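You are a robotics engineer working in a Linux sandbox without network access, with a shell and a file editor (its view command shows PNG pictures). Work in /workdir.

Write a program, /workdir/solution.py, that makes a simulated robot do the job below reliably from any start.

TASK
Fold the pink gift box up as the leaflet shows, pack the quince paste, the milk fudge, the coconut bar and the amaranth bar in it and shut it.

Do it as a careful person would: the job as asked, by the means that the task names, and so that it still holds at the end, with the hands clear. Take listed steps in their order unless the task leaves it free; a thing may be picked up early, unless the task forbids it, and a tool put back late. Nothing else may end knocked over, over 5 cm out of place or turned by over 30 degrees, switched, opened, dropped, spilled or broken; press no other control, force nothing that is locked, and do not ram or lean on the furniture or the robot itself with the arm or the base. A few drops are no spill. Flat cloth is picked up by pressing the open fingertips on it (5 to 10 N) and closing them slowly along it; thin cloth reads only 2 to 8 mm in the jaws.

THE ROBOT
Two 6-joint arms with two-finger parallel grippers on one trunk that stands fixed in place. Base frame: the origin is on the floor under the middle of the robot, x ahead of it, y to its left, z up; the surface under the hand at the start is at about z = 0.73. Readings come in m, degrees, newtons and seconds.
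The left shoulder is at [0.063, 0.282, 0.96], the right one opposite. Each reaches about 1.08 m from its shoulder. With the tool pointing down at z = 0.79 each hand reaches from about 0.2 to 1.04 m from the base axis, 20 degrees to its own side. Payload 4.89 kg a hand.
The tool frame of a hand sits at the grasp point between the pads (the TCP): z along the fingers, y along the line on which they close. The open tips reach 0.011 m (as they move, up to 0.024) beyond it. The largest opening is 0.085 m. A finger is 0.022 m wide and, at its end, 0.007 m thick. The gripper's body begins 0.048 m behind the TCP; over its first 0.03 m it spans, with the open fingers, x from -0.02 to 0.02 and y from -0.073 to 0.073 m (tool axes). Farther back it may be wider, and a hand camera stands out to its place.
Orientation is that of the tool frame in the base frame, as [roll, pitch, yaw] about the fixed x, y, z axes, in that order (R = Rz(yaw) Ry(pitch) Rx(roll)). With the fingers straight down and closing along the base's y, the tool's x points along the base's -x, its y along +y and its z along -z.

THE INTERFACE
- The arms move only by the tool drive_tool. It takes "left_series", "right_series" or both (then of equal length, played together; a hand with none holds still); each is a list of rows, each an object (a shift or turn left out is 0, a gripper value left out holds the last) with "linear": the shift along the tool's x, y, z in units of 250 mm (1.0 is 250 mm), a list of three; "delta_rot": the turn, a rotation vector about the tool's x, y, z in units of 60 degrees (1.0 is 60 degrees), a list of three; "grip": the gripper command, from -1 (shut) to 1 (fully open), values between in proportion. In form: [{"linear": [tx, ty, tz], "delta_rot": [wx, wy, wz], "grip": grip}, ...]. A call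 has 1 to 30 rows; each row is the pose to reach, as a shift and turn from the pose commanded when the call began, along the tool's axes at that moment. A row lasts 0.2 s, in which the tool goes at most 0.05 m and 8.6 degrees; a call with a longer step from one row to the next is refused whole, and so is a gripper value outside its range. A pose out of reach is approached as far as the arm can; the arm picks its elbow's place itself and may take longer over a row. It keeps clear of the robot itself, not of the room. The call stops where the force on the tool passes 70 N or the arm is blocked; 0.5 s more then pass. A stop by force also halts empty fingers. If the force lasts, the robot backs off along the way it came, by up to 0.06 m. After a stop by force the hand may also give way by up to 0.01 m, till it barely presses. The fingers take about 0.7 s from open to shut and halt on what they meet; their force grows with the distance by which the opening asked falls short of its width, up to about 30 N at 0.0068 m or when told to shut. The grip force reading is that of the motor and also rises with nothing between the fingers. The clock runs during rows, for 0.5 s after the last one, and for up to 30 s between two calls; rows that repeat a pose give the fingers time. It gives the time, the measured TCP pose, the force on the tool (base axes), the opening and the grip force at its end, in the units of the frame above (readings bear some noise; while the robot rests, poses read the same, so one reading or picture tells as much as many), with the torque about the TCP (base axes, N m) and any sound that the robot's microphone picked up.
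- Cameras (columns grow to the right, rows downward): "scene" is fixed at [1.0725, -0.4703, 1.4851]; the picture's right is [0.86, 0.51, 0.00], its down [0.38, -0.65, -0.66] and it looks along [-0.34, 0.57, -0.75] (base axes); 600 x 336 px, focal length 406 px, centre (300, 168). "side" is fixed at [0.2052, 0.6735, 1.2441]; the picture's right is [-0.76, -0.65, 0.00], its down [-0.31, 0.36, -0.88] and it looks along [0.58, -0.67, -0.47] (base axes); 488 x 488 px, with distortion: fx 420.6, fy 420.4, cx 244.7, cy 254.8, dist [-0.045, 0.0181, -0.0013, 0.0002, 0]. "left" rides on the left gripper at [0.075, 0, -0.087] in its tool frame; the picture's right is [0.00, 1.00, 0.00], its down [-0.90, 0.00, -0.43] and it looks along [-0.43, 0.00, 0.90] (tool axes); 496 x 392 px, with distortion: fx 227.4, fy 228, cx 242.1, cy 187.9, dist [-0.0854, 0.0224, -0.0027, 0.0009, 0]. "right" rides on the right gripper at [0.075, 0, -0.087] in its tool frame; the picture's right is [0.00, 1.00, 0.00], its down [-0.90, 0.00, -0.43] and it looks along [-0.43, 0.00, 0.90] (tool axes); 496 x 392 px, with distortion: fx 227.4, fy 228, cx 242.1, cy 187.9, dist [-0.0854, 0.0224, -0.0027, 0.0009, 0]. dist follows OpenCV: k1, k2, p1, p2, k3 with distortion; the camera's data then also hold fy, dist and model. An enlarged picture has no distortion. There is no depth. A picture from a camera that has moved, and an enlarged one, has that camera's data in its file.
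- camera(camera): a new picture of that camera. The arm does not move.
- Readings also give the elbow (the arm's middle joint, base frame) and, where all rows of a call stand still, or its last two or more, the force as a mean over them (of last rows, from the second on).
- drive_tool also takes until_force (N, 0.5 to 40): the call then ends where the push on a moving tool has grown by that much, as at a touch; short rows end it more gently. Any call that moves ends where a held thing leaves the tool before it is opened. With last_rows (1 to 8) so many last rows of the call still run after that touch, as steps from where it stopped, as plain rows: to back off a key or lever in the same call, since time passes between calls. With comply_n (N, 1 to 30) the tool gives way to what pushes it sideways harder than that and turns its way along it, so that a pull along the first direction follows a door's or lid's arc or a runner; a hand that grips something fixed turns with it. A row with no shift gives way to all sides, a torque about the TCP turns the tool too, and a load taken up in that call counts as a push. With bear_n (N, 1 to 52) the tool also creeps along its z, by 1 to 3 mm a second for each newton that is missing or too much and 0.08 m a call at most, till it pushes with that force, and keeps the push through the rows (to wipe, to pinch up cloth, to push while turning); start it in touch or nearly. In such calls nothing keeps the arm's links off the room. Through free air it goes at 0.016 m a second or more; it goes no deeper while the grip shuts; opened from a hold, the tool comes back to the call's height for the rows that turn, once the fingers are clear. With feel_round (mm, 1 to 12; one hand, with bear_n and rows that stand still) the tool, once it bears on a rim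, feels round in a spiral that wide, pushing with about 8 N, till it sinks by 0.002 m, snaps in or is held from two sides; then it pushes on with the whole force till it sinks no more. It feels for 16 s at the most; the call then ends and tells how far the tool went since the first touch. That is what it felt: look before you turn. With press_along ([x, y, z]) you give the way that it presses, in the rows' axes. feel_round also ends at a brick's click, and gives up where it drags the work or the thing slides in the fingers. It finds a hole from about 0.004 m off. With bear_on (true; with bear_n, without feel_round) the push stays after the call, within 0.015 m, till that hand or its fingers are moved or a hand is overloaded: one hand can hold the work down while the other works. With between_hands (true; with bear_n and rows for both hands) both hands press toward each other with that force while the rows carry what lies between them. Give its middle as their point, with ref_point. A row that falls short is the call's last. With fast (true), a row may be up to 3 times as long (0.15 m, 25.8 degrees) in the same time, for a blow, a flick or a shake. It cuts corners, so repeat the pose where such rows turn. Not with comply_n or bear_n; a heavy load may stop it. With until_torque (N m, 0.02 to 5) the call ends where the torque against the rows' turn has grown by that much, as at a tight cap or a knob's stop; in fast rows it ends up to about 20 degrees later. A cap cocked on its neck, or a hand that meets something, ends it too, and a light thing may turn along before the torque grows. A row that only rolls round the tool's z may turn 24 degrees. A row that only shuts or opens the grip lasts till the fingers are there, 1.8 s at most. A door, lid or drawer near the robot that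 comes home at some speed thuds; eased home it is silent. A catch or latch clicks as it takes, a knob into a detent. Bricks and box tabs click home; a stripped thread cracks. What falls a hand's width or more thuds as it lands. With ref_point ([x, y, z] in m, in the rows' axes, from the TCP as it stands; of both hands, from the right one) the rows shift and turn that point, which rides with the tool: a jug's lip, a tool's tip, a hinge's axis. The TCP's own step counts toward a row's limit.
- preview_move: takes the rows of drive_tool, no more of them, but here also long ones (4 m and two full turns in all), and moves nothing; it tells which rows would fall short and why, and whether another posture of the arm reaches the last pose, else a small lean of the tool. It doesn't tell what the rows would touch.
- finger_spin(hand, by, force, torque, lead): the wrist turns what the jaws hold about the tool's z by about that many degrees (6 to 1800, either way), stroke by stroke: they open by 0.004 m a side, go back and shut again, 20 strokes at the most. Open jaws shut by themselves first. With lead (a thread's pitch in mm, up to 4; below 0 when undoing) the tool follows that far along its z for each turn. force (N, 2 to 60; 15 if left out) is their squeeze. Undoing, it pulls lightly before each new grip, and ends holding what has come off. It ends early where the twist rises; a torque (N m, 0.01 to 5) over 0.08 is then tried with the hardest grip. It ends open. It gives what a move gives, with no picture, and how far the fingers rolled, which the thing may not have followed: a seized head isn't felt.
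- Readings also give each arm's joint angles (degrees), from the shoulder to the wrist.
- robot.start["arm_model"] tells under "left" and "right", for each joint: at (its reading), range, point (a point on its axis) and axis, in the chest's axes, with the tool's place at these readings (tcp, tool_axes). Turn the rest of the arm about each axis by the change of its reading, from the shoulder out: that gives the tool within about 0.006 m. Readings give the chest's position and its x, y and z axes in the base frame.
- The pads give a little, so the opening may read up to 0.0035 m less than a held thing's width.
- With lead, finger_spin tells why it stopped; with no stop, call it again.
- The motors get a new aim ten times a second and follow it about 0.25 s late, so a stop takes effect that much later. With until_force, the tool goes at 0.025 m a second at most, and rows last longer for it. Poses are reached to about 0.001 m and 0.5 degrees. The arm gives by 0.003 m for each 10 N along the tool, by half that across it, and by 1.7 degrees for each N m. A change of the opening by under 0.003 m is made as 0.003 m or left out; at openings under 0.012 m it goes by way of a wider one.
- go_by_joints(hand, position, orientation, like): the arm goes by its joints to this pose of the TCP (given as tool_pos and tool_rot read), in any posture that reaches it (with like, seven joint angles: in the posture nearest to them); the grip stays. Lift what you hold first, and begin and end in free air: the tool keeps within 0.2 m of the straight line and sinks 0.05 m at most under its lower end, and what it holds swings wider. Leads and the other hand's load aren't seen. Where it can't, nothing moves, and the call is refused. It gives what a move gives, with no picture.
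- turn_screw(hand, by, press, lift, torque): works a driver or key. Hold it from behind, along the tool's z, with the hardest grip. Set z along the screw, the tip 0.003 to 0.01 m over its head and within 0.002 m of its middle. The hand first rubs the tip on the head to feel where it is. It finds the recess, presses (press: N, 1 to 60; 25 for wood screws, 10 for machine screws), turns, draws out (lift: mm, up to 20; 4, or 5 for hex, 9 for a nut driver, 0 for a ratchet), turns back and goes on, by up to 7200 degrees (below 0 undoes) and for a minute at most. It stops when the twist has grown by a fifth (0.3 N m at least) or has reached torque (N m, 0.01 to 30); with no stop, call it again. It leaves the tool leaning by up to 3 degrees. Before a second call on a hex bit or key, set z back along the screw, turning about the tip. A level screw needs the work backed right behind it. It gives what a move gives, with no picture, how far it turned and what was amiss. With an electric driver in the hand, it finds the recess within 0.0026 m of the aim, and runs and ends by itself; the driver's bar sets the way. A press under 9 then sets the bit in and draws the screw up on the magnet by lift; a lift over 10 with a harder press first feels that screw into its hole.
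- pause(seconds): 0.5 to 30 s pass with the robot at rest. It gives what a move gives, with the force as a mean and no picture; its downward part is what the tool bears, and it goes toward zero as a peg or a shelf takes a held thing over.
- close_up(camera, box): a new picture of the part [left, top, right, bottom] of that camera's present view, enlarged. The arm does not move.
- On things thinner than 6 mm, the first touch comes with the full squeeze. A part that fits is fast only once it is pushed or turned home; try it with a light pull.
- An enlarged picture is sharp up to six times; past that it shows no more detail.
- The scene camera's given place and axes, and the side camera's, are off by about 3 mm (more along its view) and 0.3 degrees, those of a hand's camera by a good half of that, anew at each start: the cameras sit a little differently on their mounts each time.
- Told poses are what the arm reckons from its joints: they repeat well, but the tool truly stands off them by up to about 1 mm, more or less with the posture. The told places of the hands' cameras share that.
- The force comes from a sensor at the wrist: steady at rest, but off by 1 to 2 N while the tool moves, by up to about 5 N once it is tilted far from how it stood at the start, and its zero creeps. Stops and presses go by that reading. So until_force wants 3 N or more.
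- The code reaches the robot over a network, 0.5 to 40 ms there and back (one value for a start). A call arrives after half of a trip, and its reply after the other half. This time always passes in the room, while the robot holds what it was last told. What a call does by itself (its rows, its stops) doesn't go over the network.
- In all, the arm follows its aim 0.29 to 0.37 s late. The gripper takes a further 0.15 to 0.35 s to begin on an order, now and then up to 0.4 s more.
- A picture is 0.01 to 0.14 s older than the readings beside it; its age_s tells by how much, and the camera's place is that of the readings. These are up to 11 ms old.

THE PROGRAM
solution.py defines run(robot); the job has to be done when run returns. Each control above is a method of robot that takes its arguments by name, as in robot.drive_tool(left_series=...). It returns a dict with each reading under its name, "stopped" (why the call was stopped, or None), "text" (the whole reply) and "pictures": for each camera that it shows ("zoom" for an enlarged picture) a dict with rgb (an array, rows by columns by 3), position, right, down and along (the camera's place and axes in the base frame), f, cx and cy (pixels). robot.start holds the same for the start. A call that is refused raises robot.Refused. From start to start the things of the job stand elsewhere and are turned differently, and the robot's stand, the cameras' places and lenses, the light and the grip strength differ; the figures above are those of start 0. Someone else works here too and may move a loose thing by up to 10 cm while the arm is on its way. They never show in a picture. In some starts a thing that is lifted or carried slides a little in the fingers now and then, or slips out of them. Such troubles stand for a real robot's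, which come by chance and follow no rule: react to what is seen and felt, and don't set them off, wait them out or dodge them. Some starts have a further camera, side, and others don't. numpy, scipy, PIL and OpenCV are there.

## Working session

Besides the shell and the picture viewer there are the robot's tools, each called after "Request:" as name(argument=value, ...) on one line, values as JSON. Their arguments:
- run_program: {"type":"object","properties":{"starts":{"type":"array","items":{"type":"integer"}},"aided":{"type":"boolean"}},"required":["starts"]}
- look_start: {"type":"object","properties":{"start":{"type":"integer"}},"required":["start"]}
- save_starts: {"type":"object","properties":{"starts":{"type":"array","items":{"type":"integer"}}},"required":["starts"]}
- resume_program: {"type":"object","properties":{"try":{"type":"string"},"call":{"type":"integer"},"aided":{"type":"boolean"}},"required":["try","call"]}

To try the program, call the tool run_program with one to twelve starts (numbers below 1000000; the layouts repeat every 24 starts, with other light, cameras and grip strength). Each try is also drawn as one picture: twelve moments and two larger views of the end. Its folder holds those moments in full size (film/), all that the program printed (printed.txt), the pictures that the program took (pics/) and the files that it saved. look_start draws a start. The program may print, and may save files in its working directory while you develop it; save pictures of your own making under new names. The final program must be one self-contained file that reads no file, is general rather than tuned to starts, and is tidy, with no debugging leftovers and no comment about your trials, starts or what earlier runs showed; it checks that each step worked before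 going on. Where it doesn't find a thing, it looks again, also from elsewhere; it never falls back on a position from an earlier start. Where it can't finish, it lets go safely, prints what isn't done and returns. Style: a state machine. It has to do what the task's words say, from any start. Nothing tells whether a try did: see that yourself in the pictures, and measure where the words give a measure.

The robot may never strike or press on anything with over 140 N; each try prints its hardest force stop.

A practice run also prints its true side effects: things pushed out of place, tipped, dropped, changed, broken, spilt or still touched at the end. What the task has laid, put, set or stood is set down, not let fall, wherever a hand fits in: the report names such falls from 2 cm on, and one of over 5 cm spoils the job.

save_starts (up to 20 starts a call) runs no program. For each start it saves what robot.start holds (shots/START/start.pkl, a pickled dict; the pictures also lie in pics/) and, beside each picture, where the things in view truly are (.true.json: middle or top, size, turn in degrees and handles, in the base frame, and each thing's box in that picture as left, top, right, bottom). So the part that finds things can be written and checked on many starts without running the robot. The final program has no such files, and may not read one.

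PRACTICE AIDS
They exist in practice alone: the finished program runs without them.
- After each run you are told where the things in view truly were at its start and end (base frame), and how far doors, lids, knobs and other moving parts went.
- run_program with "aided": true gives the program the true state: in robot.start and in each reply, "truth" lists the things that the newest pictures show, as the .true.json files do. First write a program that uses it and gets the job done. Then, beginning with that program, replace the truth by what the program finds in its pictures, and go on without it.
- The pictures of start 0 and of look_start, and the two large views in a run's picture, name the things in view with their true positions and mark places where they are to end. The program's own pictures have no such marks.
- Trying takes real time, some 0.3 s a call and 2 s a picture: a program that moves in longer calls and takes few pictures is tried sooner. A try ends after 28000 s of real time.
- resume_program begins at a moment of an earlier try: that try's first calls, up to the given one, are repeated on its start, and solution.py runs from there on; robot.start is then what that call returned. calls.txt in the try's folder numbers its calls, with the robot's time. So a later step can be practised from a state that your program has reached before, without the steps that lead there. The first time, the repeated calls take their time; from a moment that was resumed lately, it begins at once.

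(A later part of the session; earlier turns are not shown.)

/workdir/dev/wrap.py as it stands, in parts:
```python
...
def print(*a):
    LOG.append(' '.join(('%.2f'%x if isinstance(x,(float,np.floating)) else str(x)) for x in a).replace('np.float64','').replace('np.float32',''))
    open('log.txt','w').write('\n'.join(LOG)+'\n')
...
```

Request:
run_program(starts=[18,20,9,15,1], aided=true)

```text
start 18: the program ran to its end; ended at 752 s after 490 calls; force stops 0; side effects: sweet amaranth broken; sweet fudge broken; picture: runs/060_start18/film.png
truly, at the start (base frame, m): pink gift box middle [0.732, -0.067, 0.731], turned -70.0 degrees; quince paste middle [0.734, 0.242, 0.739], turned 145.0 degrees; pink gift box inside top [0.736, -0.065, 0.732], turned -70.0 degrees; milk fudge middle [0.777, -0.282, 0.74], turned -82.0 degrees; coconut bar middle [0.928, -0.288, 0.739], turned 93.0 degrees; amaranth bar middle [0.947, 0.146, 0.739], turned 27.0 degrees; brass wing nut middle [0.79, 0.397, 0.83], turned -90.0 degrees; pink gift box left inner wall middle [0.674, 0.091, 0.731], turned to 0.0 degrees (shut 90.0, open 0.0); pink gift box right front ear middle [0.696, -0.194, 0.731], turned to -0.0 degrees (shut 90.0, open 0.0); pink gift box left wall top middle [0.684, 0.065, 0.731], turned to 0.0 degrees (shut 90.0, open 0.0); pink gift box left outer wall middle [0.693, 0.038, 0.731], turned to -0.0 degrees (shut 90.0, open 0.0); pink gift box left back ear middle [0.768, 0.06, 0.731], turned to 0.0 degrees (shut 90.0, open 0.0); pink gift box front wall middle [0.658, -0.094, 0.731], turned to 0.0 degrees (shut 90.0, open 0.0); pink gift box left front ear middle [0.622, 0.006, 0.731], turned to -0.0 degrees (shut 90.0, open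 0.0); mill bridge middle [0.79, 0.461, 0.819], turned -90.0 degrees; pink gift box left lid wing middle [0.849, 0.079, 0.731], turned to 0.0 degrees (shut 90.0, open 0.0)
truly, at the end (base frame, m): pink gift box middle [0.735, -0.084, 0.731], turned -69.0 degrees; quince paste middle [0.736, 0.243, 0.739], turned 143.0 degrees; pink gift box inside top [0.739, -0.082, 0.732], turned -69.0 degrees; milk fudge middle [0.782, -0.28, 0.74], turned -84.0 degrees; coconut bar middle [0.928, -0.288, 0.739], turned 93.0 degrees; amaranth bar middle [0.942, 0.152, 0.739], turned 27.0 degrees; pink gift box right front ear middle [0.702, -0.212, 0.731], turned to -0.0 degrees (shut 90.0, open 0.0); brass wing nut middle [0.79, 0.397, 0.83], turned -90.0 degrees; pink gift box front wall middle [0.662, -0.113, 0.731], turned to 0.0 degrees (shut 90.0, open 0.0); pink gift box left inner wall middle [0.674, 0.073, 0.731], turned to -0.0 degrees (shut 90.0, open 0.0); pink gift box right inner wall middle [0.797, -0.24, 0.731], turned to 0.0 degrees (shut 90.0, open 0.0); pink gift box right wall top middle [0.786, -0.215, 0.731], turned to -0.1 degrees (shut 90.0, open 0.0); pink gift box right outer wall middle [0.776, -0.188, 0.731], turned to 0.0 degrees (shut 90.0, open 0.0); mill bridge middle [0.79, 0.461, 0.819], turned -90.0 degrees; pink gift box left wall top middle [0.684, 0.047, 0.731], turned to -0.0 degrees (shut 90.0, open 0.0); pink gift box left outer wall middle [0.694, 0.02, 0.731], turned to 0.0 degrees (shut 90.0, open 0.0)
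truly, parts that move: pink gift box left inner wall turns from 90 (shut) to 0 (open) degrees: 0 at the start, 0 to 0 on the way, -0 at the end; pink gift box right front ear turns from 90 (shut) to 0 (open) degrees: -0 at the start, -0 to -0 on the way, -0 at the end; pink gift box left wall top turns from 90 (shut) to 0 (open) degrees: 0 at the start, 0 to 0 on the way, -0 at the end; pink gift box left outer wall turns from 90 (shut) to 0 (open) degrees: -0 at the start, -0 to -0 on the way, 0 at the end; pink gift box left back ear turns from 90 (shut) to 0 (open) degrees: 0 at the start, 0 to 0 on the way, 0 at the end; pink gift box front wall turns from 90 (shut) to 0 (open) degrees: 0 at the start, 0 to 0 on the way, 0 at the end; pink gift box left front ear turns from 90 (shut) to 0 (open) degrees: -0 at the start, -0 to -0 on the way, -0 at the end; pink gift box left lid wing turns from 90 (shut) to 0 (open) degrees: 0 at the start, 0 to 0 on the way, 0 at the end

start 20: the program ran to its end; ended at 725 s after 487 calls; force stops 0; side effects: sweet quince broken; sweet amaranth broken; sweet fudge broken; picture: runs/060_start20/film.png
truly, at the start (base frame, m): pink gift box middle [0.687, -0.026, 0.731], turned -67.0 degrees; quince paste middle [0.69, 0.252, 0.739], turned -162.0 degrees; pink gift box inside top [0.691, -0.024, 0.732], turned -67.0 degrees; milk fudge middle [0.715, -0.289, 0.739], turned 136.0 degrees; coconut bar middle [0.803, -0.253, 0.739], turned 172.0 degrees; amaranth bar middle [0.84, 0.209, 0.739], turned -30.0 degrees; brass wing nut middle [0.79, 0.397, 0.83], turned -90.0 degrees; pink gift box left inner wall middle [0.621, 0.129, 0.731], turned to 0.0 degrees (shut 90.0, open 0.0); pink gift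 box left wall top middle [0.632, 0.103, 0.731], turned to 0.0 degrees (shut 90.0, open 0.0); mill bridge middle [0.79, 0.461, 0.819], turned -90.0 degrees; pink gift box right front ear middle [0.657, -0.155, 0.731], turned to -0.0 degrees (shut 90.0, open 0.0); pink gift box left back ear middle [0.717, 0.103, 0.731], turned to 0.0 degrees (shut 90.0, open 0.0); pink gift box left outer wall middle [0.643, 0.077, 0.731], turned to -0.0 degrees (shut 90.0, open 0.0); pink gift box left lid wing middle [0.796, 0.126, 0.731], turned to 0.0 degrees (shut 90.0, open 0.0); pink gift box right inner wall middle [0.753, -0.181, 0.731], turned to 0.0 degrees (shut 90.0, open 0.0); pink gift box right wall top middle [0.742, -0.155, 0.731], turned to 0.0 degrees (shut 90.0, open 0.0)
truly, at the end (base frame, m): pink gift box middle [0.687, -0.026, 0.731], turned -67.0 degrees; quince paste middle [0.69, 0.246, 0.739], turned -161.0 degrees; pink gift box inside top [0.691, -0.024, 0.732], turned -67.0 degrees; milk fudge middle [0.712, -0.29, 0.739], turned 138.0 degrees; coconut bar middle [0.803, -0.253, 0.739], turned 172.0 degrees; amaranth bar middle [0.84, 0.204, 0.739], turned -30.0 degrees; pink gift box right front ear middle [0.657, -0.155, 0.731], turned to -0.0 degrees (shut 90.0, open 0.0); brass wing nut middle [0.79, 0.397, 0.83], turned -90.0 degrees; pink gift box left inner wall middle [0.621, 0.129, 0.731], turned to 0.0 degrees (shut 90.0, open 0.0); pink gift box left wall top middle [0.632, 0.103, 0.731], turned to 0.0 degrees (shut 90.0, open 0.0); pink gift box right inner wall middle [0.753, -0.181, 0.731], turned to 0.0 degrees (shut 90.0, open 0.0); pink gift box right wall top middle [0.742, -0.155, 0.731], turned to 0.0 degrees (shut 90.0, open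 0.0); pink gift box right outer wall middle [0.731, -0.129, 0.731], turned to -0.0 degrees (shut 90.0, open 0.0); mill bridge middle [0.79, 0.461, 0.819], turned -90.0 degrees; pink gift box left outer wall middle [0.643, 0.077, 0.731], turned to -0.0 degrees (shut 90.0, open 0.0); pink gift box left back ear middle [0.717, 0.103, 0.731], turned to 0.0 degrees (shut 90.0, open 0.0)
truly, parts that move: pink gift box left inner wall turns from 90 (shut) to 0 (open) degrees: 0 at the start, 0 to 0 on the way, 0 at the end; pink gift box left wall top turns from 90 (shut) to 0 (open) degrees: 0 at the start, 0 to 0 on the way, 0 at the end; pink gift box right front ear turns from 90 (shut) to 0 (open) degrees: -0 at the start, -0 to -0 on the way, -0 at the end; pink gift box left back ear turns from 90 (shut) to 0 (open) degrees: 0 at the start, 0 to 0 on the way, 0 at the end; pink gift box left outer wall turns from 90 (shut) to 0 (open) degrees: -0 at the start, -0 to -0 on the way, -0 at the end; pink gift box left lid wing turns from 90 (shut) to 0 (open) degrees: 0 at the start, 0 to 0 on the way, 0 at the end; pink gift box right inner wall turns from 90 (shut) to 0 (open) degrees: 0 at the start, 0 to 0 on the way, 0 at the end; pink gift box right wall top turns from 90 (shut) to 0 (open) degrees: 0 at the start, 0 to 0 on the way, 0 at the end

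start 9: the program ran to its end; ended at 721 s after 487 calls; force stops 0; side effects: sweet quince broken; picture: runs/060_start9/film.png
truly, at the start (base frame, m): pink gift box middle [0.826, -0.011, 0.731], turned 96.0 degrees; quince paste middle [0.624, 0.314, 0.739], turned 10.0 degrees; pink gift box inside top [0.822, -0.012, 0.732], turned 96.0 degrees; milk fudge middle [0.802, -0.267, 0.739], turned 130.0 degrees; coconut bar middle [0.626, -0.275, 0.739], turned -68.0 degrees; amaranth bar middle [0.679, 0.181, 0.739], turned -30.0 degrees; brass wing nut middle [0.74, 0.397, 0.83], turned -90.0 degrees; pink gift box left lid wing middle [0.678, -0.125, 0.731], turned to 0.0 degrees (shut 90.0, open 0.0); pink gift box tuck flap middle [0.595, -0.037, 0.731], turned to -0.0 degrees (shut 90.0, open 0.0); mill bridge middle [0.74, 0.461, 0.819], turned -90.0 degrees; pink gift box lid middle [0.669, -0.029, 0.731], turned to -0.0 degrees (shut 90.0, open 0.0); brass wing nut middle [0.74, 0.525, 0.83], turned -90.0 degrees; pink gift box left back ear middle [0.76, -0.126, 0.731], turned to 0.0 degrees (shut 90.0, open 0.0); new grinding disc middle [0.82, 0.321, 0.742], turned -90.0 degrees; pink gift box back wall middle [0.747, -0.02, 0.731], turned to -0.0 degrees (shut 90.0, open 0.0); pink gift box right lid wing middle [0.657, 0.067, 0.731], turned to 0.0 degrees (shut 90.0, open 0.0)
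truly, at the end (base frame, m): pink gift box middle [0.826, -0.011, 0.731], turned 96.0 degrees; quince paste middle [0.624, 0.309, 0.739], turned 13.0 degrees; pink gift box inside top [0.822, -0.012, 0.732], turned 96.0 degrees; milk fudge middle [0.795, -0.273, 0.739], turned 133.0 degrees; coconut bar middle [0.626, -0.275, 0.739], turned -68.0 degrees; amaranth bar middle [0.678, 0.177, 0.739], turned -30.0 degrees; brass wing nut middle [0.74, 0.397, 0.83], turned -90.0 degrees; pink gift box left lid wing middle [0.678, -0.125, 0.731], turned to 0.0 degrees (shut 90.0, open 0.0); mill bridge middle [0.74, 0.461, 0.819], turned -90.0 degrees; pink gift box right lid wing middle [0.657, 0.067, 0.731], turned to 0.0 degrees (shut 90.0, open 0.0); pink gift box tuck flap middle [0.595, -0.037, 0.731], turned to -0.0 degrees (shut 90.0, open 0.0); brass wing nut middle [0.74, 0.525, 0.83], turned -90.0 degrees; pink gift box left back ear middle [0.76, -0.126, 0.731], turned to 0.0 degrees (shut 90.0, open 0.0); new grinding disc middle [0.82, 0.321, 0.742], turned -90.0 degrees; pink gift box right back ear middle [0.737, 0.086, 0.731], turned to 0.0 degrees (shut 90.0, open 0.0); pink gift box lid middle [0.669, -0.029, 0.731], turned to -0.0 degrees (shut 90.0, open 0.0)
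truly, parts that move: pink gift box left lid wing turns from 90 (shut) to 0 (open) degrees: 0 at the start, 0 to 0 on the way, 0 at the end; pink gift box tuck flap turns from 90 (shut) to 0 (open) degrees: -0 at the start, -0 to -0 on the way, -0 at the end; pink gift box lid turns from 90 (shut) to 0 (open) degrees: -0 at the start, -0 to -0 on the way, -0 at the end; pink gift box left back ear turns from 90 (shut) to 0 (open) degrees: 0 at the start, 0 to 0 on the way, 0 at the end; pink gift box back wall turns from 90 (shut) to 0 (open) degrees: -0 at the start, -0 to -0 on the way, -0 at the end; pink gift box right lid wing turns from 90 (shut) to 0 (open) degrees: 0 at the start, 0 to 0 on the way, 0 at the end; pink gift box right back ear turns from 90 (shut) to 0 (open) degrees: 0 at the start, 0 to 0 on the way, 0 at the end; pink gift box right outer wall turns from 90 (shut) to 0 (open) degrees: -0 at the start, -0 to -0 on the way, -0 at the end

start 15: the program ran to its end; ended at 758 s after 506 calls; force stops 0; side effects: sweet quince broken; sweet amaranth broken; sweet fudge broken; picture: runs/060_start15/film.png
truly, at the start (base frame, m): pink gift box middle [0.798, -0.119, 0.731], turned -105.0 degrees; quince paste middle [0.783, 0.16, 0.739], turned 129.0 degrees; pink gift box inside top [0.802, -0.121, 0.732], turned -105.0 degrees; milk fudge middle [0.823, -0.366, 0.739], turned 136.0 degrees; coconut bar middle [0.961, -0.307, 0.74], turned -51.0 degrees; amaranth bar middle [0.955, 0.03, 0.739], turned 84.0 degrees; pink gift box right inner wall middle [0.753, -0.282, 0.731], turned to 0.0 degrees (shut 90.0, open 0.0); pink gift box right wall top middle [0.761, -0.255, 0.731], turned to 0.0 degrees (shut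 90.0, open 0.0); pink gift box right outer wall middle [0.768, -0.227, 0.731], turned to 0.0 degrees (shut 90.0, open 0.0); pink gift box right front ear middle [0.695, -0.202, 0.731], turned to -0.0 degrees (shut 90.0, open 0.0); pink gift box right back ear middle [0.845, -0.243, 0.731], turned to 0.0 degrees (shut 90.0, open 0.0); brass wing nut middle [0.84, 0.297, 0.83], turned -90.0 degrees; mill bridge middle [0.84, 0.361, 0.819], turned -90.0 degrees; pink gift box right lid wing middle [0.926, -0.255, 0.731], turned to -0.0 degrees (shut 90.0, open 0.0); pink gift box front wall middle [0.722, -0.099, 0.731], turned to -0.0 degrees (shut 90.0, open 0.0); brass wing nut middle [0.84, 0.425, 0.83], turned -90.0 degrees
truly, at the end (base frame, m): pink gift box middle [0.798, -0.119, 0.731], turned -105.0 degrees; quince paste middle [0.78, 0.157, 0.739], turned 130.0 degrees; pink gift box inside top [0.802, -0.121, 0.732], turned -105.0 degrees; milk fudge middle [0.74, -0.385, 0.739], turned 139.0 degrees; coconut bar middle [0.961, -0.307, 0.74], turned -51.0 degrees; amaranth bar middle [0.96, 0.028, 0.739], turned 85.0 degrees; pink gift box right inner wall middle [0.753, -0.282, 0.731], turned to 0.0 degrees (shut 90.0, open 0.0); brass wing nut middle [0.84, 0.297, 0.83], turned -90.0 degrees; pink gift box right wall top middle [0.761, -0.255, 0.731], turned to 0.0 degrees (shut 90.0, open 0.0); pink gift box right front ear middle [0.695, -0.202, 0.731], turned to -0.0 degrees (shut 90.0, open 0.0); pink gift box right outer wall middle [0.768, -0.227, 0.731], turned to 0.0 degrees (shut 90.0, open 0.0); mill bridge middle [0.84, 0.361, 0.819], turned -90.0 degrees; pink gift box left front ear middle [0.751, 0.004, 0.731], turned to -0.0 degrees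 (shut 90.0, open 0.0); pink gift box right back ear middle [0.845, -0.243, 0.731], turned to 0.0 degrees (shut 90.0, open 0.0); brass wing nut middle [0.84, 0.425, 0.83], turned -90.0 degrees; pink gift box left inner wall middle [0.842, 0.043, 0.731], turned to 0.0 degrees (shut 90.0, open 0.0)
truly, parts that move: pink gift box right inner wall turns from 90 (shut) to 0 (open) degrees: 0 at the start, 0 to 0 on the way, 0 at the end; pink gift box right wall top turns from 90 (shut) to 0 (open) degrees: 0 at the start, 0 to 0 on the way, 0 at the end; pink gift box right outer wall turns from 90 (shut) to 0 (open) degrees: 0 at the start, 0 to 0 on the way, 0 at the end; pink gift box right front ear turns from 90 (shut) to 0 (open) degrees: -0 at the start, -0 to -0 on the way, -0 at the end; pink gift box right back ear turns from 90 (shut) to 0 (open) degrees: 0 at the start, 0 to 0 on the way, 0 at the end; pink gift box right lid wing turns from 90 (shut) to 0 (open) degrees: -0 at the start, -0 to -0 on the way, -0 at the end; pink gift box front wall turns from 90 (shut) to 0 (open) degrees: -0 at the start, -0 to -0 on the way, -0 at the end; pink gift box left front ear turns from 90 (shut) to 0 (open) degrees: -0 at the start, -0 to -0 on the way, -0 at the end

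start 1: the program ran to its end; ended at 514 s after 330 calls; force stops 0; side effects: sweet quince broken; sweet fudge broken; picture: runs/060_start1/film.png
truly, at the start (base frame, m): pink gift box middle [0.737, 0.099, 0.731], turned -124.0 degrees; quince paste middle [0.712, 0.44, 0.739], turned 75.0 degrees; pink gift box inside top [0.74, 0.097, 0.732], turned -124.0 degrees; milk fudge middle [0.975, -0.126, 0.739], turned -92.0 degrees; coconut bar middle [0.758, -0.179, 0.739], turned -55.0 degrees; amaranth bar middle [0.991, 0.227, 0.739], turned 178.0 degrees; pink gift box right inner wall middle [0.642, -0.04, 0.731], turned to 0.0 degrees (shut 90.0, open 0.0); pink gift box right wall top middle [0.658, -0.017, 0.731], turned to 0.0 degrees (shut 90.0, open 0.0); pink gift box right outer wall middle [0.674, 0.006, 0.731], turned to -0.0 degrees (shut 90.0, open 0.0); pink gift box left front ear middle [0.732, 0.231, 0.731], turned to -0.0 degrees (shut 90.0, open 0.0); pink gift box front wall middle [0.671, 0.143, 0.731], turned to 0.0 degrees (shut 90.0, open 0.0); pink gift box right front ear middle [0.612, 0.054, 0.731], turned to -0.0 degrees (shut 90.0, open 0.0); pink gift box right back ear middle [0.741, -0.033, 0.731], turned to 0.0 degrees (shut 90.0, open 0.0); pink gift box left outer wall middle [0.8, 0.191, 0.731], turned to -0.0 degrees (shut 90.0, open 0.0); pink gift box right lid wing middle [0.814, -0.071, 0.731], turned to 0.0 degrees (shut 90.0, open 0.0); brass wing nut middle [0.84, 0.497, 0.83], turned -90.0 degrees
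truly, at the end (base frame, m): pink gift box middle [0.737, 0.099, 0.731], turned -124.0 degrees; quince paste middle [0.718, 0.437, 0.739], turned 75.0 degrees; pink gift box inside top [0.74, 0.097, 0.732], turned -124.0 degrees; milk fudge middle [0.974, -0.125, 0.739], turned -95.0 degrees; coconut bar middle [0.758, -0.179, 0.739], turned -55.0 degrees; amaranth bar middle [0.991, 0.227, 0.739], turned 178.0 degrees; pink gift box left front ear middle [0.732, 0.231, 0.731], turned to -0.0 degrees (shut 90.0, open 0.0); pink gift box right inner wall middle [0.642, -0.04, 0.731], turned to 0.0 degrees (shut 90.0, open 0.0); brass wing nut middle [0.84, 0.497, 0.83], turned -90.0 degrees; pink gift box right wall top middle [0.658, -0.017, 0.731], turned to 0.0 degrees (shut 90.0, open 0.0); pink gift box right back ear middle [0.741, -0.033, 0.731], turned to 0.0 degrees (shut 90.0, open 0.0); pink gift box right outer wall middle [0.674, 0.006, 0.731], turned to -0.0 degrees (shut 90.0, open 0.0); pink gift box right lid wing middle [0.814, -0.071, 0.731], turned to 0.0 degrees (shut 90.0, open 0.0); pink gift box front wall middle [0.671, 0.143, 0.731], turned to 0.0 degrees (shut 90.0, open 0.0); mill bridge middle [0.84, 0.561, 0.819], turned -90.0 degrees; pink gift box left inner wall middle [0.831, 0.238, 0.731], turned to 0.0 degrees (shut 90.0, open 0.0)
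truly, parts that move: pink gift box right inner wall turns from 90 (shut) to 0 (open) degrees: 0 at the start, 0 to 0 on the way, 0 at the end; pink gift box right wall top turns from 90 (shut) to 0 (open) degrees: 0 at the start, 0 to 0 on the way, 0 at the end; pink gift box right outer wall turns from 90 (shut) to 0 (open) degrees: -0 at the start, -0 to -0 on the way, -0 at the end; pink gift box left front ear turns from 90 (shut) to 0 (open) degrees: -0 at the start, -0 to -0 on the way, -0 at the end; pink gift box front wall turns from 90 (shut) to 0 (open) degrees: 0 at the start, 0 to 0 on the way, 0 at the end; pink gift box right front ear turns from 90 (shut) to 0 (open) degrees: -0 at the start, -0 to -0 on the way, -0 at the end; pink gift box right back ear turns from 90 (shut) to 0 (open) degrees: 0 at the start, 0 to 0 on the way, 0 at the end; pink gift box left outer wall turns from 90 (shut) to 0 (open) degrees: -0 at the start, -0 to -0 on the way, -0 at the end
```

```bash
cd /workdir; cat runs/060_start*/log.txt | grep -v '^#'; cat runs/060_start*/log.txt | python3 -c "
import sys,re,collections
c=collections.Counter();n=collections.Counter()
for l in sys.stdin:
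    for st,v in re.findall(r'([A-Z]): ([^A-Z]*)',l):
        for x in v.split(): n[st]+=1; c[st]+=('*' in x or '^' in x)
print({k:(c[k],n[k]) for k in n})"
```

```text
qui 6 size 56.27 D: 2.8 2.1 2.6* 1.4 E: 1.0 1.0 2.1 2.5 C: 1.0 1.0 1.2 1.7 K: 6.2 1.5 3.2* 6.8 L: 5.9 5.3 4.1 5.6 M: 3.7 2.7 3.4 1.7* N: 4.3 4.1 3.1 4.5 O: 1.7* 3.0 1.4* 2.8
mil 18 size 47.14 D: 6.8 0.1 0.9 0.1 E: 7.9 0.2 0.7 0.1 C: 1.5 0.0 0.1 0.0 K: 7.7 3.4 4.2 3.9 L: 8.3 3.4 2.6 5.2 M: 0.1* 3.7 3.6 2.8 N: 2.1 0.1* 0.9* 5.7 O: 0.1 1.1 0.4* 5.4
[514s #104] end
qui 6 size 56.90 D: 2.7 1.2* 3.4 3.4 E: 2.4 1.5 3.3 0.8 C: 1.2 0.2 0.9 1.4 K: 1.7* 1.6 1.6* 3.9 L: 3.4 3.1 4.3 2.8 M: 2.7 3.0 2.4 2.1 N: 3.7 5.1 4.2 3.2 O: 1.7 3.1 2.2 2.6
milk fudge moved
mil 6 size 54.60 D: 3.4 3.8 2.6 2.9 E: 1.1 6.9 1.8 6.1 C: 0.7 1.5 0.4 0.5 K: 4.6 5.5 3.4* 5.0 L: 5.8 2.6*^ 5.5 4.6 M: 3.5 0.1 3.0 3.2 N: 8.3 5.9 9.4 9.3 O: 5.2 3.6 6.4 3.8
ama 30 size 51.15 D: 5.2 5.3 6.0 1.1 E: 7.2 7.4 9.3 0.1 C: 1.1 1.7 3.6 0.1 K: 7.5 7.0 1.4* 2.3 L: 7.4 7.1 0.2* 5.0 M: 5.8 5.6* 0.1 1.8 N: 12.3 14.9 0.4* 11.6 O: 6.6 7.3 0.9* 3.8
[758s #167] end
qui 6 size 56.45 D: 2.4* 1.6* 1.2 3.0 E: 2.4 1.9 1.0 1.7 C: 1.2 0.8 1.6 0.8 K: 5.0 2.6 4.7 5.6 L: 3.6 3.0 5.8 3.8 M: 2.9 0.9* 1.8 1.2* N: 2.9 2.7 1.9 2.2 O: 3.1 1.4* 3.3 2.3
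mil 6 size 53.07 D: 0.1* 3.3 4.1 2.8 E: 0.1 0.0 0.4 6.6 C: 0.1 0.0 0.1 0.7 K: 2.0 3.4 4.9 5.6 L: 4.2 3.8 6.2 1.3 M: 4.3 2.9 4.2 3.0 N: 4.8 4.0 3.8 3.0 O: 2.6 4.3 3.6 4.6
ama 18 size 52.07 D: 6.2 0.4* 4.1 8.6 E: 7.9 0.1 0.0 0.2 C: 4.4 0.1 0.2 0.1 K: 4.1 0.2* 7.7 5.5 L: 3.1 1.9 1.0 3.3 M: 3.3 0.3* 2.8 3.0 N: 3.1 1.0 4.9 6.4 O: 6.5 2.9 10.7 4.3
[752s #151] end
qui 6 size 53.38 D: 2.1 1.3 1.4* 1.4* E: 0.9 0.5 1.3 2.4 C: 1.3 0.6 0.0 0.9 K: 2.0* 5.2 3.7 5.0 L: 3.3* 1.9 1.9 3.9 M: 0.8* 3.8 2.3 1.7* N: 0.4* 3.4 3.8 4.0 O: 0.9 2.1 1.9 1.6*
mil 6 size 44.81 D: 4.1 0.1 4.0 0.0 E: 6.1 0.1 6.6 0.1 C: 0.9 0.0 1.8 1.0 K: 0.0* 2.6 6.0 4.3 L: 0.3 4.1 0.7 4.5 M: 0.0* 2.0 0.0* 2.5 N: 1.1 8.4 3.3 9.9 O: 0.1 4.4 0.0 4.2
ama 6 size 53.84 D: 6.4* 5.8 0.6 4.0 E: 8.3 0.1 6.3 6.4 C: 1.2 0.5 0.1 0.8 K: 7.4 5.8* 8.8 6.0 L: 1.9* 5.4 5.6 4.3 M: 0.0 1.8* 2.2 2.0 N: 10.2 5.3 9.9 10.3 O: 5.3 1.1 3.4 3.6*
[725s #148] end
qui 6 size 50.73 D: 3.6 1.2* 2.9 3.0 E: 1.9 0.1 1.0 1.5 C: 0.9* 0.1 1.8 1.1 K: 5.6 2.5 0.2^ 3.0 L: 3.5* 3.6 6.7 12.8* M: 8.9* 1.5 15.2* 0.7 N: 3.5 5.0 3.9 5.7 O: 1.6* 2.8*^ 3.1 3.3
mil 6 size 56.16 D: 3.4 5.6 3.0* 4.6 E: 1.5 1.3 4.1 1.5 C: 1.5 1.4 0.1 0.8 K: 5.4 4.2 4.2 4.8 L: 5.6 4.8 3.9 6.3 M: 3.0 2.8 4.7 2.7* N: 7.9 8.1 8.0 7.6 O: 6.7 3.8 6.0 5.7
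ama 6 size 56.85 D: 4.5 6.3 4.4 4.6 E: 1.3 3.2 4.4 0.5 C: 0.9 1.9 0.1 0.3 K: 5.1 4.1 2.9 4.8 L: 6.4 6.7 3.7 4.3 M: 4.6 1.4* 2.3* 2.4* N: 8.5 7.6 7.7 6.5 O: 6.8 2.6 6.1 2.2
[721s #148] end
{'D': (11, 56), 'E': (0, 56), 'C': (1, 56), 'K': (10, 56), 'L': (6, 56), 'M': (17, 56), 'N': (4, 56), 'O': (9, 56)}
```

```bash
cd /workdir && ls src dev runs | head -120 && wc -l src/* && cat src/a_core.py
```

```text
dev:
b.sh
chk.py
dbg.py
e1.py
e10.py
e11.py
e12.py
e2.py
e3.py
e4.py
e5.py
e6.py
e7.py
e8.py
e9.py
ed.py
ev.py
ex.py
ext.py
f1.py
f2.py
f3.py
geo.py
last.sh
lg.sh
lib0.py
lib1.py
mont.py
plan.py
r.py
s1.py
seq.py
sw.py
swt.py
t54.py
vis0.py
vt.py
wrap.py
x1.py
x2.py
x50.py
x51.py
x52.py
x53.py
x54.py
x55.py
x58.py
x59.py
x60.py

runs:
003_start7
004_start7
005_start7
006_start7
007_start17
008_start7
009_start7
010_start7
011_start7
012_start7
013_start7
014_start7
015_start7
016_start7
017_start7
018_start7
019_start7
020_start7
021_start7
022_start7
023_start7
024_start7
025_start7
026_start7
027_start7
028_start7
029_start7
030_start7
031_start7
032_start7
033_start7
034_start7
035_start7
036_start7
037_start7
038_start7
039_start24
039_start25
039_start26
039_start27
039_start28
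039_start29
040_start17
040_start9
041_start9
042_start9
043_start9
044_start9
045_start0
045_start1
045_start12
045_start17
045_start2
045_start3
046_start17
047_start0
047_start2
048_start0
048_start1
048_start12
048_start17
048_start2
048_start3
048_start4
048_start5
049_start10
049_start11
049_start13
  224 src/a_core.py
   71 src/b_card.py
  247 src/c_vision.py
  128 src/d_scene.py
  283 src/e_folds.py
  185 src/f_moves.py
  497 src/g_job.py
 1635 total
import math
import re
from collections import Counter
from enum import Enum, auto
from itertools import permutations

import cv2
import numpy as np
from scipy.spatial.transform import Rotation

HANDS = ("left", "right")
OPENING = 85.0
UP = np.array([0.0, 0.0, 1.0])
DOWN = -UP
TABLE_HEIGHT = 0.73
ARM_REACH = 0.905


class Setback(Exception):
    """A step could not be carried out."""


def sin(degrees):
    return math.sin(math.radians(degrees))


def cos(degrees):
    return math.cos(math.radians(degrees))


def unit(vector):
    vector = np.asarray(vector, float)
    return vector / np.linalg.norm(vector)


def turn(axis, degrees):
    return Rotation.from_rotvec(unit(axis) * math.radians(degrees)).as_matrix()


def heading(degrees):
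    return np.array([cos(degrees), sin(degrees), 0.0])


def wrapped(degrees, period=360.0):
    return (degrees + period / 2) % period - period / 2


def attitude(tilt, toward, camera):
    """Tool axes: fingers down, camera at azimuth `camera`, then leant by `tilt` toward azimuth `toward`."""
    x = heading(camera)
    return turn(heading(toward + 90), tilt) @ np.column_stack([x, np.cross(DOWN, x), DOWN])


def tip_reach(width):
    """How far (mm) the fingertips stand out beyond the TCP at an opening."""
    return math.sqrt(58.0 ** 2 - (width / 2 - 5) ** 2) - 33.7


def tip_corners(axes, width):
    """The outer corners of the fingertips, from the middle between them."""
    half = width / 2 + 6.5
    return np.array([(x, y, 0.0) for x in (-11, 11) for y in (-half, half)]) @ axes.T


class Arms:
    """Drives the hands through waypoints (position in m, axes, opening in mm or None) of the base frame."""

    def __init__(self, robot):
        self.robot = robot
        self.reading = robot.start
        self.clicks = 0
        self.aim = {hand: self.pose(hand) for hand in HANDS}
        self.shoulders = {hand: np.add(self.reading["chest position"], self.reading["arm_model"][hand]["point"][0])
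                          for hand in HANDS}

    def pose(self, hand):
        angles = self.reading[hand + "_tool_rot"]
        return np.array(self.reading[hand + "_tool_pos"], float), Rotation.from_euler("xyz", angles, True).as_matrix()

    def force(self, hand):
        return np.array(self.reading[hand + "_ft_force"], float)

    def width(self, hand):
        return self.reading[hand + "_gripper_width"] * 1000

    def squeeze(self, hand):
        return self.reading[hand + "_grip_force"]

    def settle(self, *hands):
        """In free air the measured pose is the commanded one."""
        for hand in hands:
            self.aim[hand] = self.pose(hand)

    def _steps(self, hand, way, stride, swing):
        position, axes = self.aim[hand]
        steps = []
        for goal, goal_axes, width in way:
            rotation = Rotation.from_matrix(axes.T @ goal_axes).as_rotvec()
            need = max(np.linalg.norm(goal - position) * 1000 / stride, math.degrees(np.linalg.norm(rotation)) / swing)
            count = max(1, math.ceil(need - 1e-9))
            for share in np.arange(1, count + 1) / count:
                steps.append((position + (goal - position) * share,
                              axes @ Rotation.from_rotvec(rotation * share).as_matrix(), width))
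            position, axes = goal, goal_axes
        return steps

    def _rows(self, hand, steps):
        position, axes = self.aim[hand]
        rows = []
        for goal, goal_axes, width in steps:
            row = {"linear": (axes.T @ (goal - position) / 0.25).tolist(),
                   "delta_rot": (Rotation.from_matrix(axes.T @ goal_axes).as_rotvec(degrees=True) / 60).tolist()}
            if width is not None:
                row["grip"] = float(np.clip(2 * width / OPENING - 1, -1, 1))
            rows.append(row)
        return rows

    def move(self, ways, stride=45.0, swing=8.0, watch=None, **options):
        """Plays one way for each hand named, in rows of at most `stride` mm and `swing` degrees.

        The robot also stops where it feels something leave the fingers; `watch` is called then."""
        steps = {hand: self._steps(hand, way, stride, swing) for hand, way in ways.items()}
        length = max(map(len, steps.values()))
        for series in steps.values():
            series += [series[-1]] * (length - len(series))
        for first in range(0, length, 30):
            part = {hand: series[first:first + 30] for hand, series in steps.items()}
            rows = {hand + "_series": self._rows(hand, series) for hand, series in part.items()}
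            self.reading = self.robot.drive_tool(**rows, **options)
            self.clicks += self.reading["text"].count("click")
            stopped = self.reading["stopped"]
            if stopped:
                self.settle(*ways)
                if "left the tool" not in stopped:
                    raise Setback(stopped)
                if watch:
                    watch()
                row = first + int(re.search(r"row (\d+)", self.reading["text"])[1]) - 1
                return self.move({hand: series[row:] for hand, series in steps.items()}, stride, swing, watch, **options)
            for hand, series in part.items():
                self.aim[hand] = series[-1][:2]

    def fly(self, ways, **options):
        """A move that ends in free air."""
        self.move(ways, **options)
        self.settle(*ways)
        for hand, way in ways.items():
            if np.linalg.norm(self.aim[hand][0] - way[-1][0]) > 0.01:
                raise Setback(f"the {hand} hand fell short")

    def stretch(self, hand, waypoint):
        """How far (m) a waypoint takes the wrist from the shoulder."""
        return np.linalg.norm(waypoint[0] - 0.24 * waypoint[1][..., 2] - self.shoulders[hand], axis=-1)

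    def bear(self, hand, newtons, stay=False):
        """Presses the hand straight down on what is just under it."""
        position, axes = self.aim[hand]
        options = {"bear_on": True} if stay else {}
        self.move({hand: [(position, axes, None)] * 8}, bear_n=newtons, press_along=(axes.T @ DOWN).tolist(), **options)
        self.settle(hand)

    def lift_off(self, *hands):
        """Takes the hands off what they press on."""
        self.settle(*hands)
        self.move({hand: [self.raised(hand, 22)] for hand in hands}, stride=8)
        self.settle(*hands)

    def withdraw(self, hand):
        """Draws a hand back along its fingers, then up until it is clear of everything."""
        self.settle(hand)
        position, axes = self.aim[hand]
        if position[2] < TABLE_HEIGHT + 0.26:
            back = position - 0.06 * axes[:, 2]
            self.move({hand: [(back, axes, None), (np.r_[back[:2], max(back[2], TABLE_HEIGHT + 0.26)], axes, None)]}, stride=25)
            self.settle(hand)

    def grip(self, hand, width):
        self.move({hand: [(*self.aim[hand], width)]})

    def wait(self, seconds):
        self.reading = self.robot.pause(seconds=seconds)

    def raised(self, hand, mm, width=None):
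        position, axes = self.aim[hand]
        return position + UP * mm / 1000, axes, width


class BoxFrame:
    """The box's own frame, in mm: X to its right, Y toward its lid, Z up from the table.

    With side = -1 everything is mirrored, so that one description serves both hands."""

    def __init__(self, origin, yaw, side=1):
        self.origin, self.yaw, self.side = np.asarray(origin, float), yaw, side
        self.axes = turn(UP, yaw) @ np.diag([side, 1.0, 1.0])
        self.worker, self.holder = HANDS[::-1] if side > 0 else HANDS

    def facing(self, side):
        return BoxFrame(self.origin, self.yaw, side)

    def mirror(self):
        return self.facing(-self.side)

    def to_base(self, point):
        return self.origin + np.asarray(point, float) @ self.axes.T / 1000

    def from_base(self, point):
        return (np.asarray(point, float) - self.origin) @ self.axes * 1000

    def tips(self, point, lean, width=0.0):
        """The waypoint that puts the middle between the fingertips at a point."""
        axes = self.axes @ attitude(*lean) @ np.diag([1.0, self.side, 1.0])
        return self.to_base(point) - axes[:, 2] * tip_reach(width) / 1000, axes, width

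    def corner(self, point, lean, push=DOWN, width=0.0):
        """The waypoint that puts at a point the corner or edge of the fingertips that leads along `push`."""
        corners = tip_corners(attitude(*lean), width)
        lead = corners @ unit(push)
        return self.tips(np.asarray(point, float) - corners[lead > lead.max() - 0.3].mean(0), lean, width)

    def touching(self, point, lean, push, width=0.0):
        """The waypoint at which the fingertips, centred over a point of a face, just touch it along `push`."""
        push = unit(push)
        return self.tips(np.asarray(point, float) - push * (tip_corners(attitude(*lean), width) @ push).max(), lean, width)
```

```bash
cd /workdir && cat src/f_moves.py
```

```text
# The blank is folded with its front wall over the table's near edge, where a finger can get under the card.
OVERHANG_Y, INLAND_Y = 21, 64
BLANK_MIDDLE = np.array([0.0, 45.0, 0.0])
DRAG_LEAN = (14, -40, -40)
DRAG_SPOTS = ((172, 28), (172, -28), (112, 25), (108, -76), (108, 76), (100, 172), (42, 230), (42, -80))
# Round the box the hands come low in these rectangles; a sweet behind it would be awkward to fetch.
HAND_ZONES = ((-232, 232, -60, 122), (55, 220, 212, 270), (-160, 160, 0, 420))
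FINGER_ROOM, JAW_STEP = 12, 3.1
# The share by which the jaws close past each sweet's size, for a squeeze of about 5 N, and the least that shows a hold.
SQUASH = {"quince paste": 0.155, "milk fudge": 0.07, "coconut bar": 0.05, "amaranth bar": 0.07}
FIRM = 0.5
BACK_ROW, FRONT_ROW, SLOT_X = 24.5, -16.5, 35
# For the back row the hand leans further, away from the standing lid.
PACKING_TILTS = (20, 6)


def footprint(frame, *bounds):
    return frame.to_base(edge_points(rectangle(*bounds))[0])


def choose_site(table):
    """The place on the near edge that has most room either side, as the hand nearer to it sees it."""
    room = table.grid.gauge(table.behind_edge & ~table.bare)
    yaw = -90 - math.degrees(math.atan(table.edge[0]))
    sites = [BoxFrame((np.polyval(table.edge, y) + OVERHANG_Y / 1000, y, TABLE_HEIGHT), yaw, 1 if y < 0.025 else -1)
             for y in np.arange(-0.15, 0.151, 0.005)]
    return max(sites, key=lambda site: min(room(footprint(site, -285, 285, 0, 215)), 50) - abs(site.origin[1]))


def drag_plan(box, site):
    """The poses through which the blank is dragged. Large turns are made where it lies well on the table."""
    angle = wrapped(site.yaw - box.yaw)
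    count = max(1, math.ceil(abs(angle) / 50))
    poses = [box]
    for stage in range(1, count):
        yaw = box.yaw + angle * stage / count
        poses.append(BoxFrame(site.to_base((0, 135, 0)) - turn(UP, yaw) @ BLANK_MIDDLE / 1000, yaw))
    return poses + [site.facing(1)]


def between(first, last, share):
    """The blank's pose part of the way through a drag."""
    yaw = first.yaw + wrapped(last.yaw - first.yaw) * share
    middle = first.to_base(BLANK_MIDDLE) * (1 - share) + last.to_base(BLANK_MIDDLE) * share
    return BoxFrame(middle - turn(UP, yaw) @ BLANK_MIDDLE / 1000, yaw)


def swept_outlines(poses):
    return [outline for first, last in zip(poses, poses[1:]) for share in np.linspace(0, 1, 15)
            for outline in folded(between(first, last, share), {}, OUTLINES).values()]


def drag_holds(arms, table, first, last, flat):
    """Where each hand is to press for a drag: on small outer panels that lie flat, as far apart as can be."""
    middle = BoxFrame(first.origin, -90 - wrapped(last.yaw - first.yaw) / 2)
    spots = np.array([(side * x, y, 0.0) for x, y in DRAG_SPOTS for side in (1, -1) if flat or y < 0])
    starts, ends = first.to_base(spots), last.to_base(spots)
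    holds, faults = {}, {}
    for frame in (middle, middle.mirror()):
        holds[frame.worker] = [BoxFrame(start, frame.yaw, frame.side).corner((0, 0, 0), DRAG_LEAN) for start in starts]
        stretch = np.array([arms.stretch(frame.worker, hold) for hold in holds[frame.worker]])
        faults[frame.worker] = (stretch > ARM_REACH - 0.02) | (np.minimum(table.inland(starts), table.inland(ends)) < 25)
    crossed = np.minimum(starts[:, None, 1] - starts[:, 1], ends[:, None, 1] - ends[:, 1]) < 0.17
    span = np.linalg.norm(spots[:, None] - spots, axis=2) * ~(crossed | faults["left"][:, None] | faults["right"])
    if not span.any():
        raise Setback("the blank is out of reach")
    return {hand: holds[hand][index] for hand, index in zip(HANDS, np.unravel_index(span.argmax(), span.shape))}


def hover(arms, holds, height):
    arms.fly({hand: [(position + UP * height / 1000, axes, 0)] for hand, (position, axes, _) in holds.items()})


def drag_blank(arms, holds, first, last):
    """Both hands press on the blank and slide it from one pose to the other."""
    hover(arms, holds, 6)
    pressing = {"bear_n": 10, "press_along": (attitude(*DRAG_LEAN).T @ DOWN).tolist()}
    arms.move({hand: [(*arms.aim[hand], None)] * 8 for hand in HANDS}, **pressing)
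    arms.settle(*HANDS)
    poses = [between(first, last, share) for share in np.linspace(0, 1, 17)[1:]]
    arms.move({hand: [(pose.to_base(first.from_base(position)), pose.axes @ first.axes.T @ axes, None) for pose in poses]
               for hand, (position, axes) in arms.aim.items()}, **pressing)
    arms.lift_off(*HANDS)
    arms.fly({hand: [arms.raised(hand, 50)] for hand in HANDS})


class Grip(BoxFrame):
    """A way to take a sweet, by its ends or across. The jaws close along X; the hand leans toward its camera, at -Y."""

    def __init__(self, origin, yaw, hand, span, tilt):
        super().__init__(origin, yaw)
        self.hand, self.span, self.tilt = hand, span, tilt

    def at(self, height, width=None):
        """The waypoint with the jaws this far open, or holding the sweet."""
        return *self.tips((0, 0, height + 8), (self.tilt, -90, -90), width or self.span)[:2], width

    def open_at(self, height):
        return self.at(height, self.span + 2 * FINGER_ROOM)

    def moved(self, origin, yaw):
        return Grip(origin, yaw, self.hand, self.span, self.tilt)

    def leaning(self, tilt):
        return Grip(self.origin, self.yaw, self.hand, self.span, tilt)

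    def fingers(self):
        return footprint(self, -self.span / 2 - FINGER_ROOM - 8, self.span / 2 + FINGER_ROOM + 8, -16, 13)

    def body(self):
        """The ground under the knuckles and the camera."""
        return np.vstack([footprint(self, -73, 73, -25 - self.tilt, 20), footprint(self, -22, 22, -100 - 2 * self.tilt, 0)])

    def sweep(self):
        """The ground under them while the camera turns toward the robot."""
        return np.vstack([self.moved(self.origin, yaw).body() for yaw in np.linspace(self.yaw, -90, 7)])


def grips_on(sweet, hands, tilts, spans=(SWEET_LENGTH, SWEET_WIDTH)):
    """The grips on a sweet that do not have the camera on the far side."""
    yaws = [(wrapped(sweet.yaw + 90 * (span < SWEET_LENGTH) + half + 90) - 90, span) for span in spans for half in (0, 180)]
    return [Grip(sweet.origin, yaw, hand, span, tilt)
            for yaw, span in yaws if abs(yaw + 90) < 105 for hand in hands for tilt in tilts]


def close_on_sweet(arms, grip, name):
    """Takes the sweet; tells whether it is between the pads. A quick squeeze dents it, so the jaws take short steps."""
    first, *widths = np.arange(grip.span * (1 - SQUASH[name]), grip.span + 2 * JAW_STEP, JAW_STEP)[::-1]
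    arms.fly({grip.hand: [grip.open_at(0)]}, stride=16)
    arms.move({grip.hand: [grip.at(0, first)] * 3})
    for width in widths:
        arms.grip(grip.hand, width)
        arms.wait(0.5)
    return arms.squeeze(grip.hand) > FIRM


def carry(arms, hand, way, **options):
    def watch():
        if arms.squeeze(hand) < FIRM:
            raise Setback("the sweet has slipped out of the fingers")

    arms.fly({hand: way}, watch=watch, **options)
    watch()


def set_down(arms, grip):
    """Sets the sweet on the table under the hand. If it seems to be gone, the fingers open just clear of where it may lie."""
    height = 0.5 if arms.squeeze(grip.hand) > FIRM else 16
    arms.fly({grip.hand: [grip.at(height)]}, stride=14)
    arms.move({grip.hand: [grip.open_at(height)] * 2})
    arms.fly({grip.hand: [grip.open_at(90)]})


def put_back(arms, grip, way):
    """Goes back along the way of a sweet and sets it down where it was taken."""
    arms.settle(grip.hand)
    nearest = np.argmin([np.linalg.norm(waypoint[0] - arms.aim[grip.hand][0]) for waypoint in way])
    arms.fly({grip.hand: way[:max(nearest, 1)][::-1]})
    set_down(arms, grip)


def in_box(grip, box, x, y, z, roll=0):
    """A waypoint for a hand with a sweet. Rolling it keeps its knuckles off the side wall."""
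    position, axes, _ = box.tips((x, y, z), (grip.tilt, -90, -90), SWEET_LENGTH)
    tips, rolled = box.to_base((x, y, z)), turn(box.axes[:, 1], -roll * box.side)
    return tips + rolled @ (position - tips), rolled @ axes, None


def way_to_box(grip, box, row):
    """Low over the table and well outside the wing, then in over the side wall."""
    x, y, _ = box.from_base(grip.origin)
    side = math.copysign(1, x)
    stations = (side * max(abs(x), 225), y, 40), (side * 225, -10, 45), (side * 160, -15, 80), (SLOT_X, row - 15, 82, 6)
    return [grip.at(30), *(in_box(grip, box, *station) for station in stations)]


def way_into_box(grip, box, row, floor):
    return [in_box(grip, box, SLOT_X, row, z, 11) for z in (50, floor + 14.2)]


def release_in_box(arms, grip, box, row):
    arms.grip(grip.hand, SWEET_LENGTH + 5)
    arms.fly({grip.hand: [in_box(grip, box, 28, row - 5, 60, 11), box.tips((SLOT_X, -5, 125), (6, -90, -90), SWEET_LENGTH + 5)]})
```

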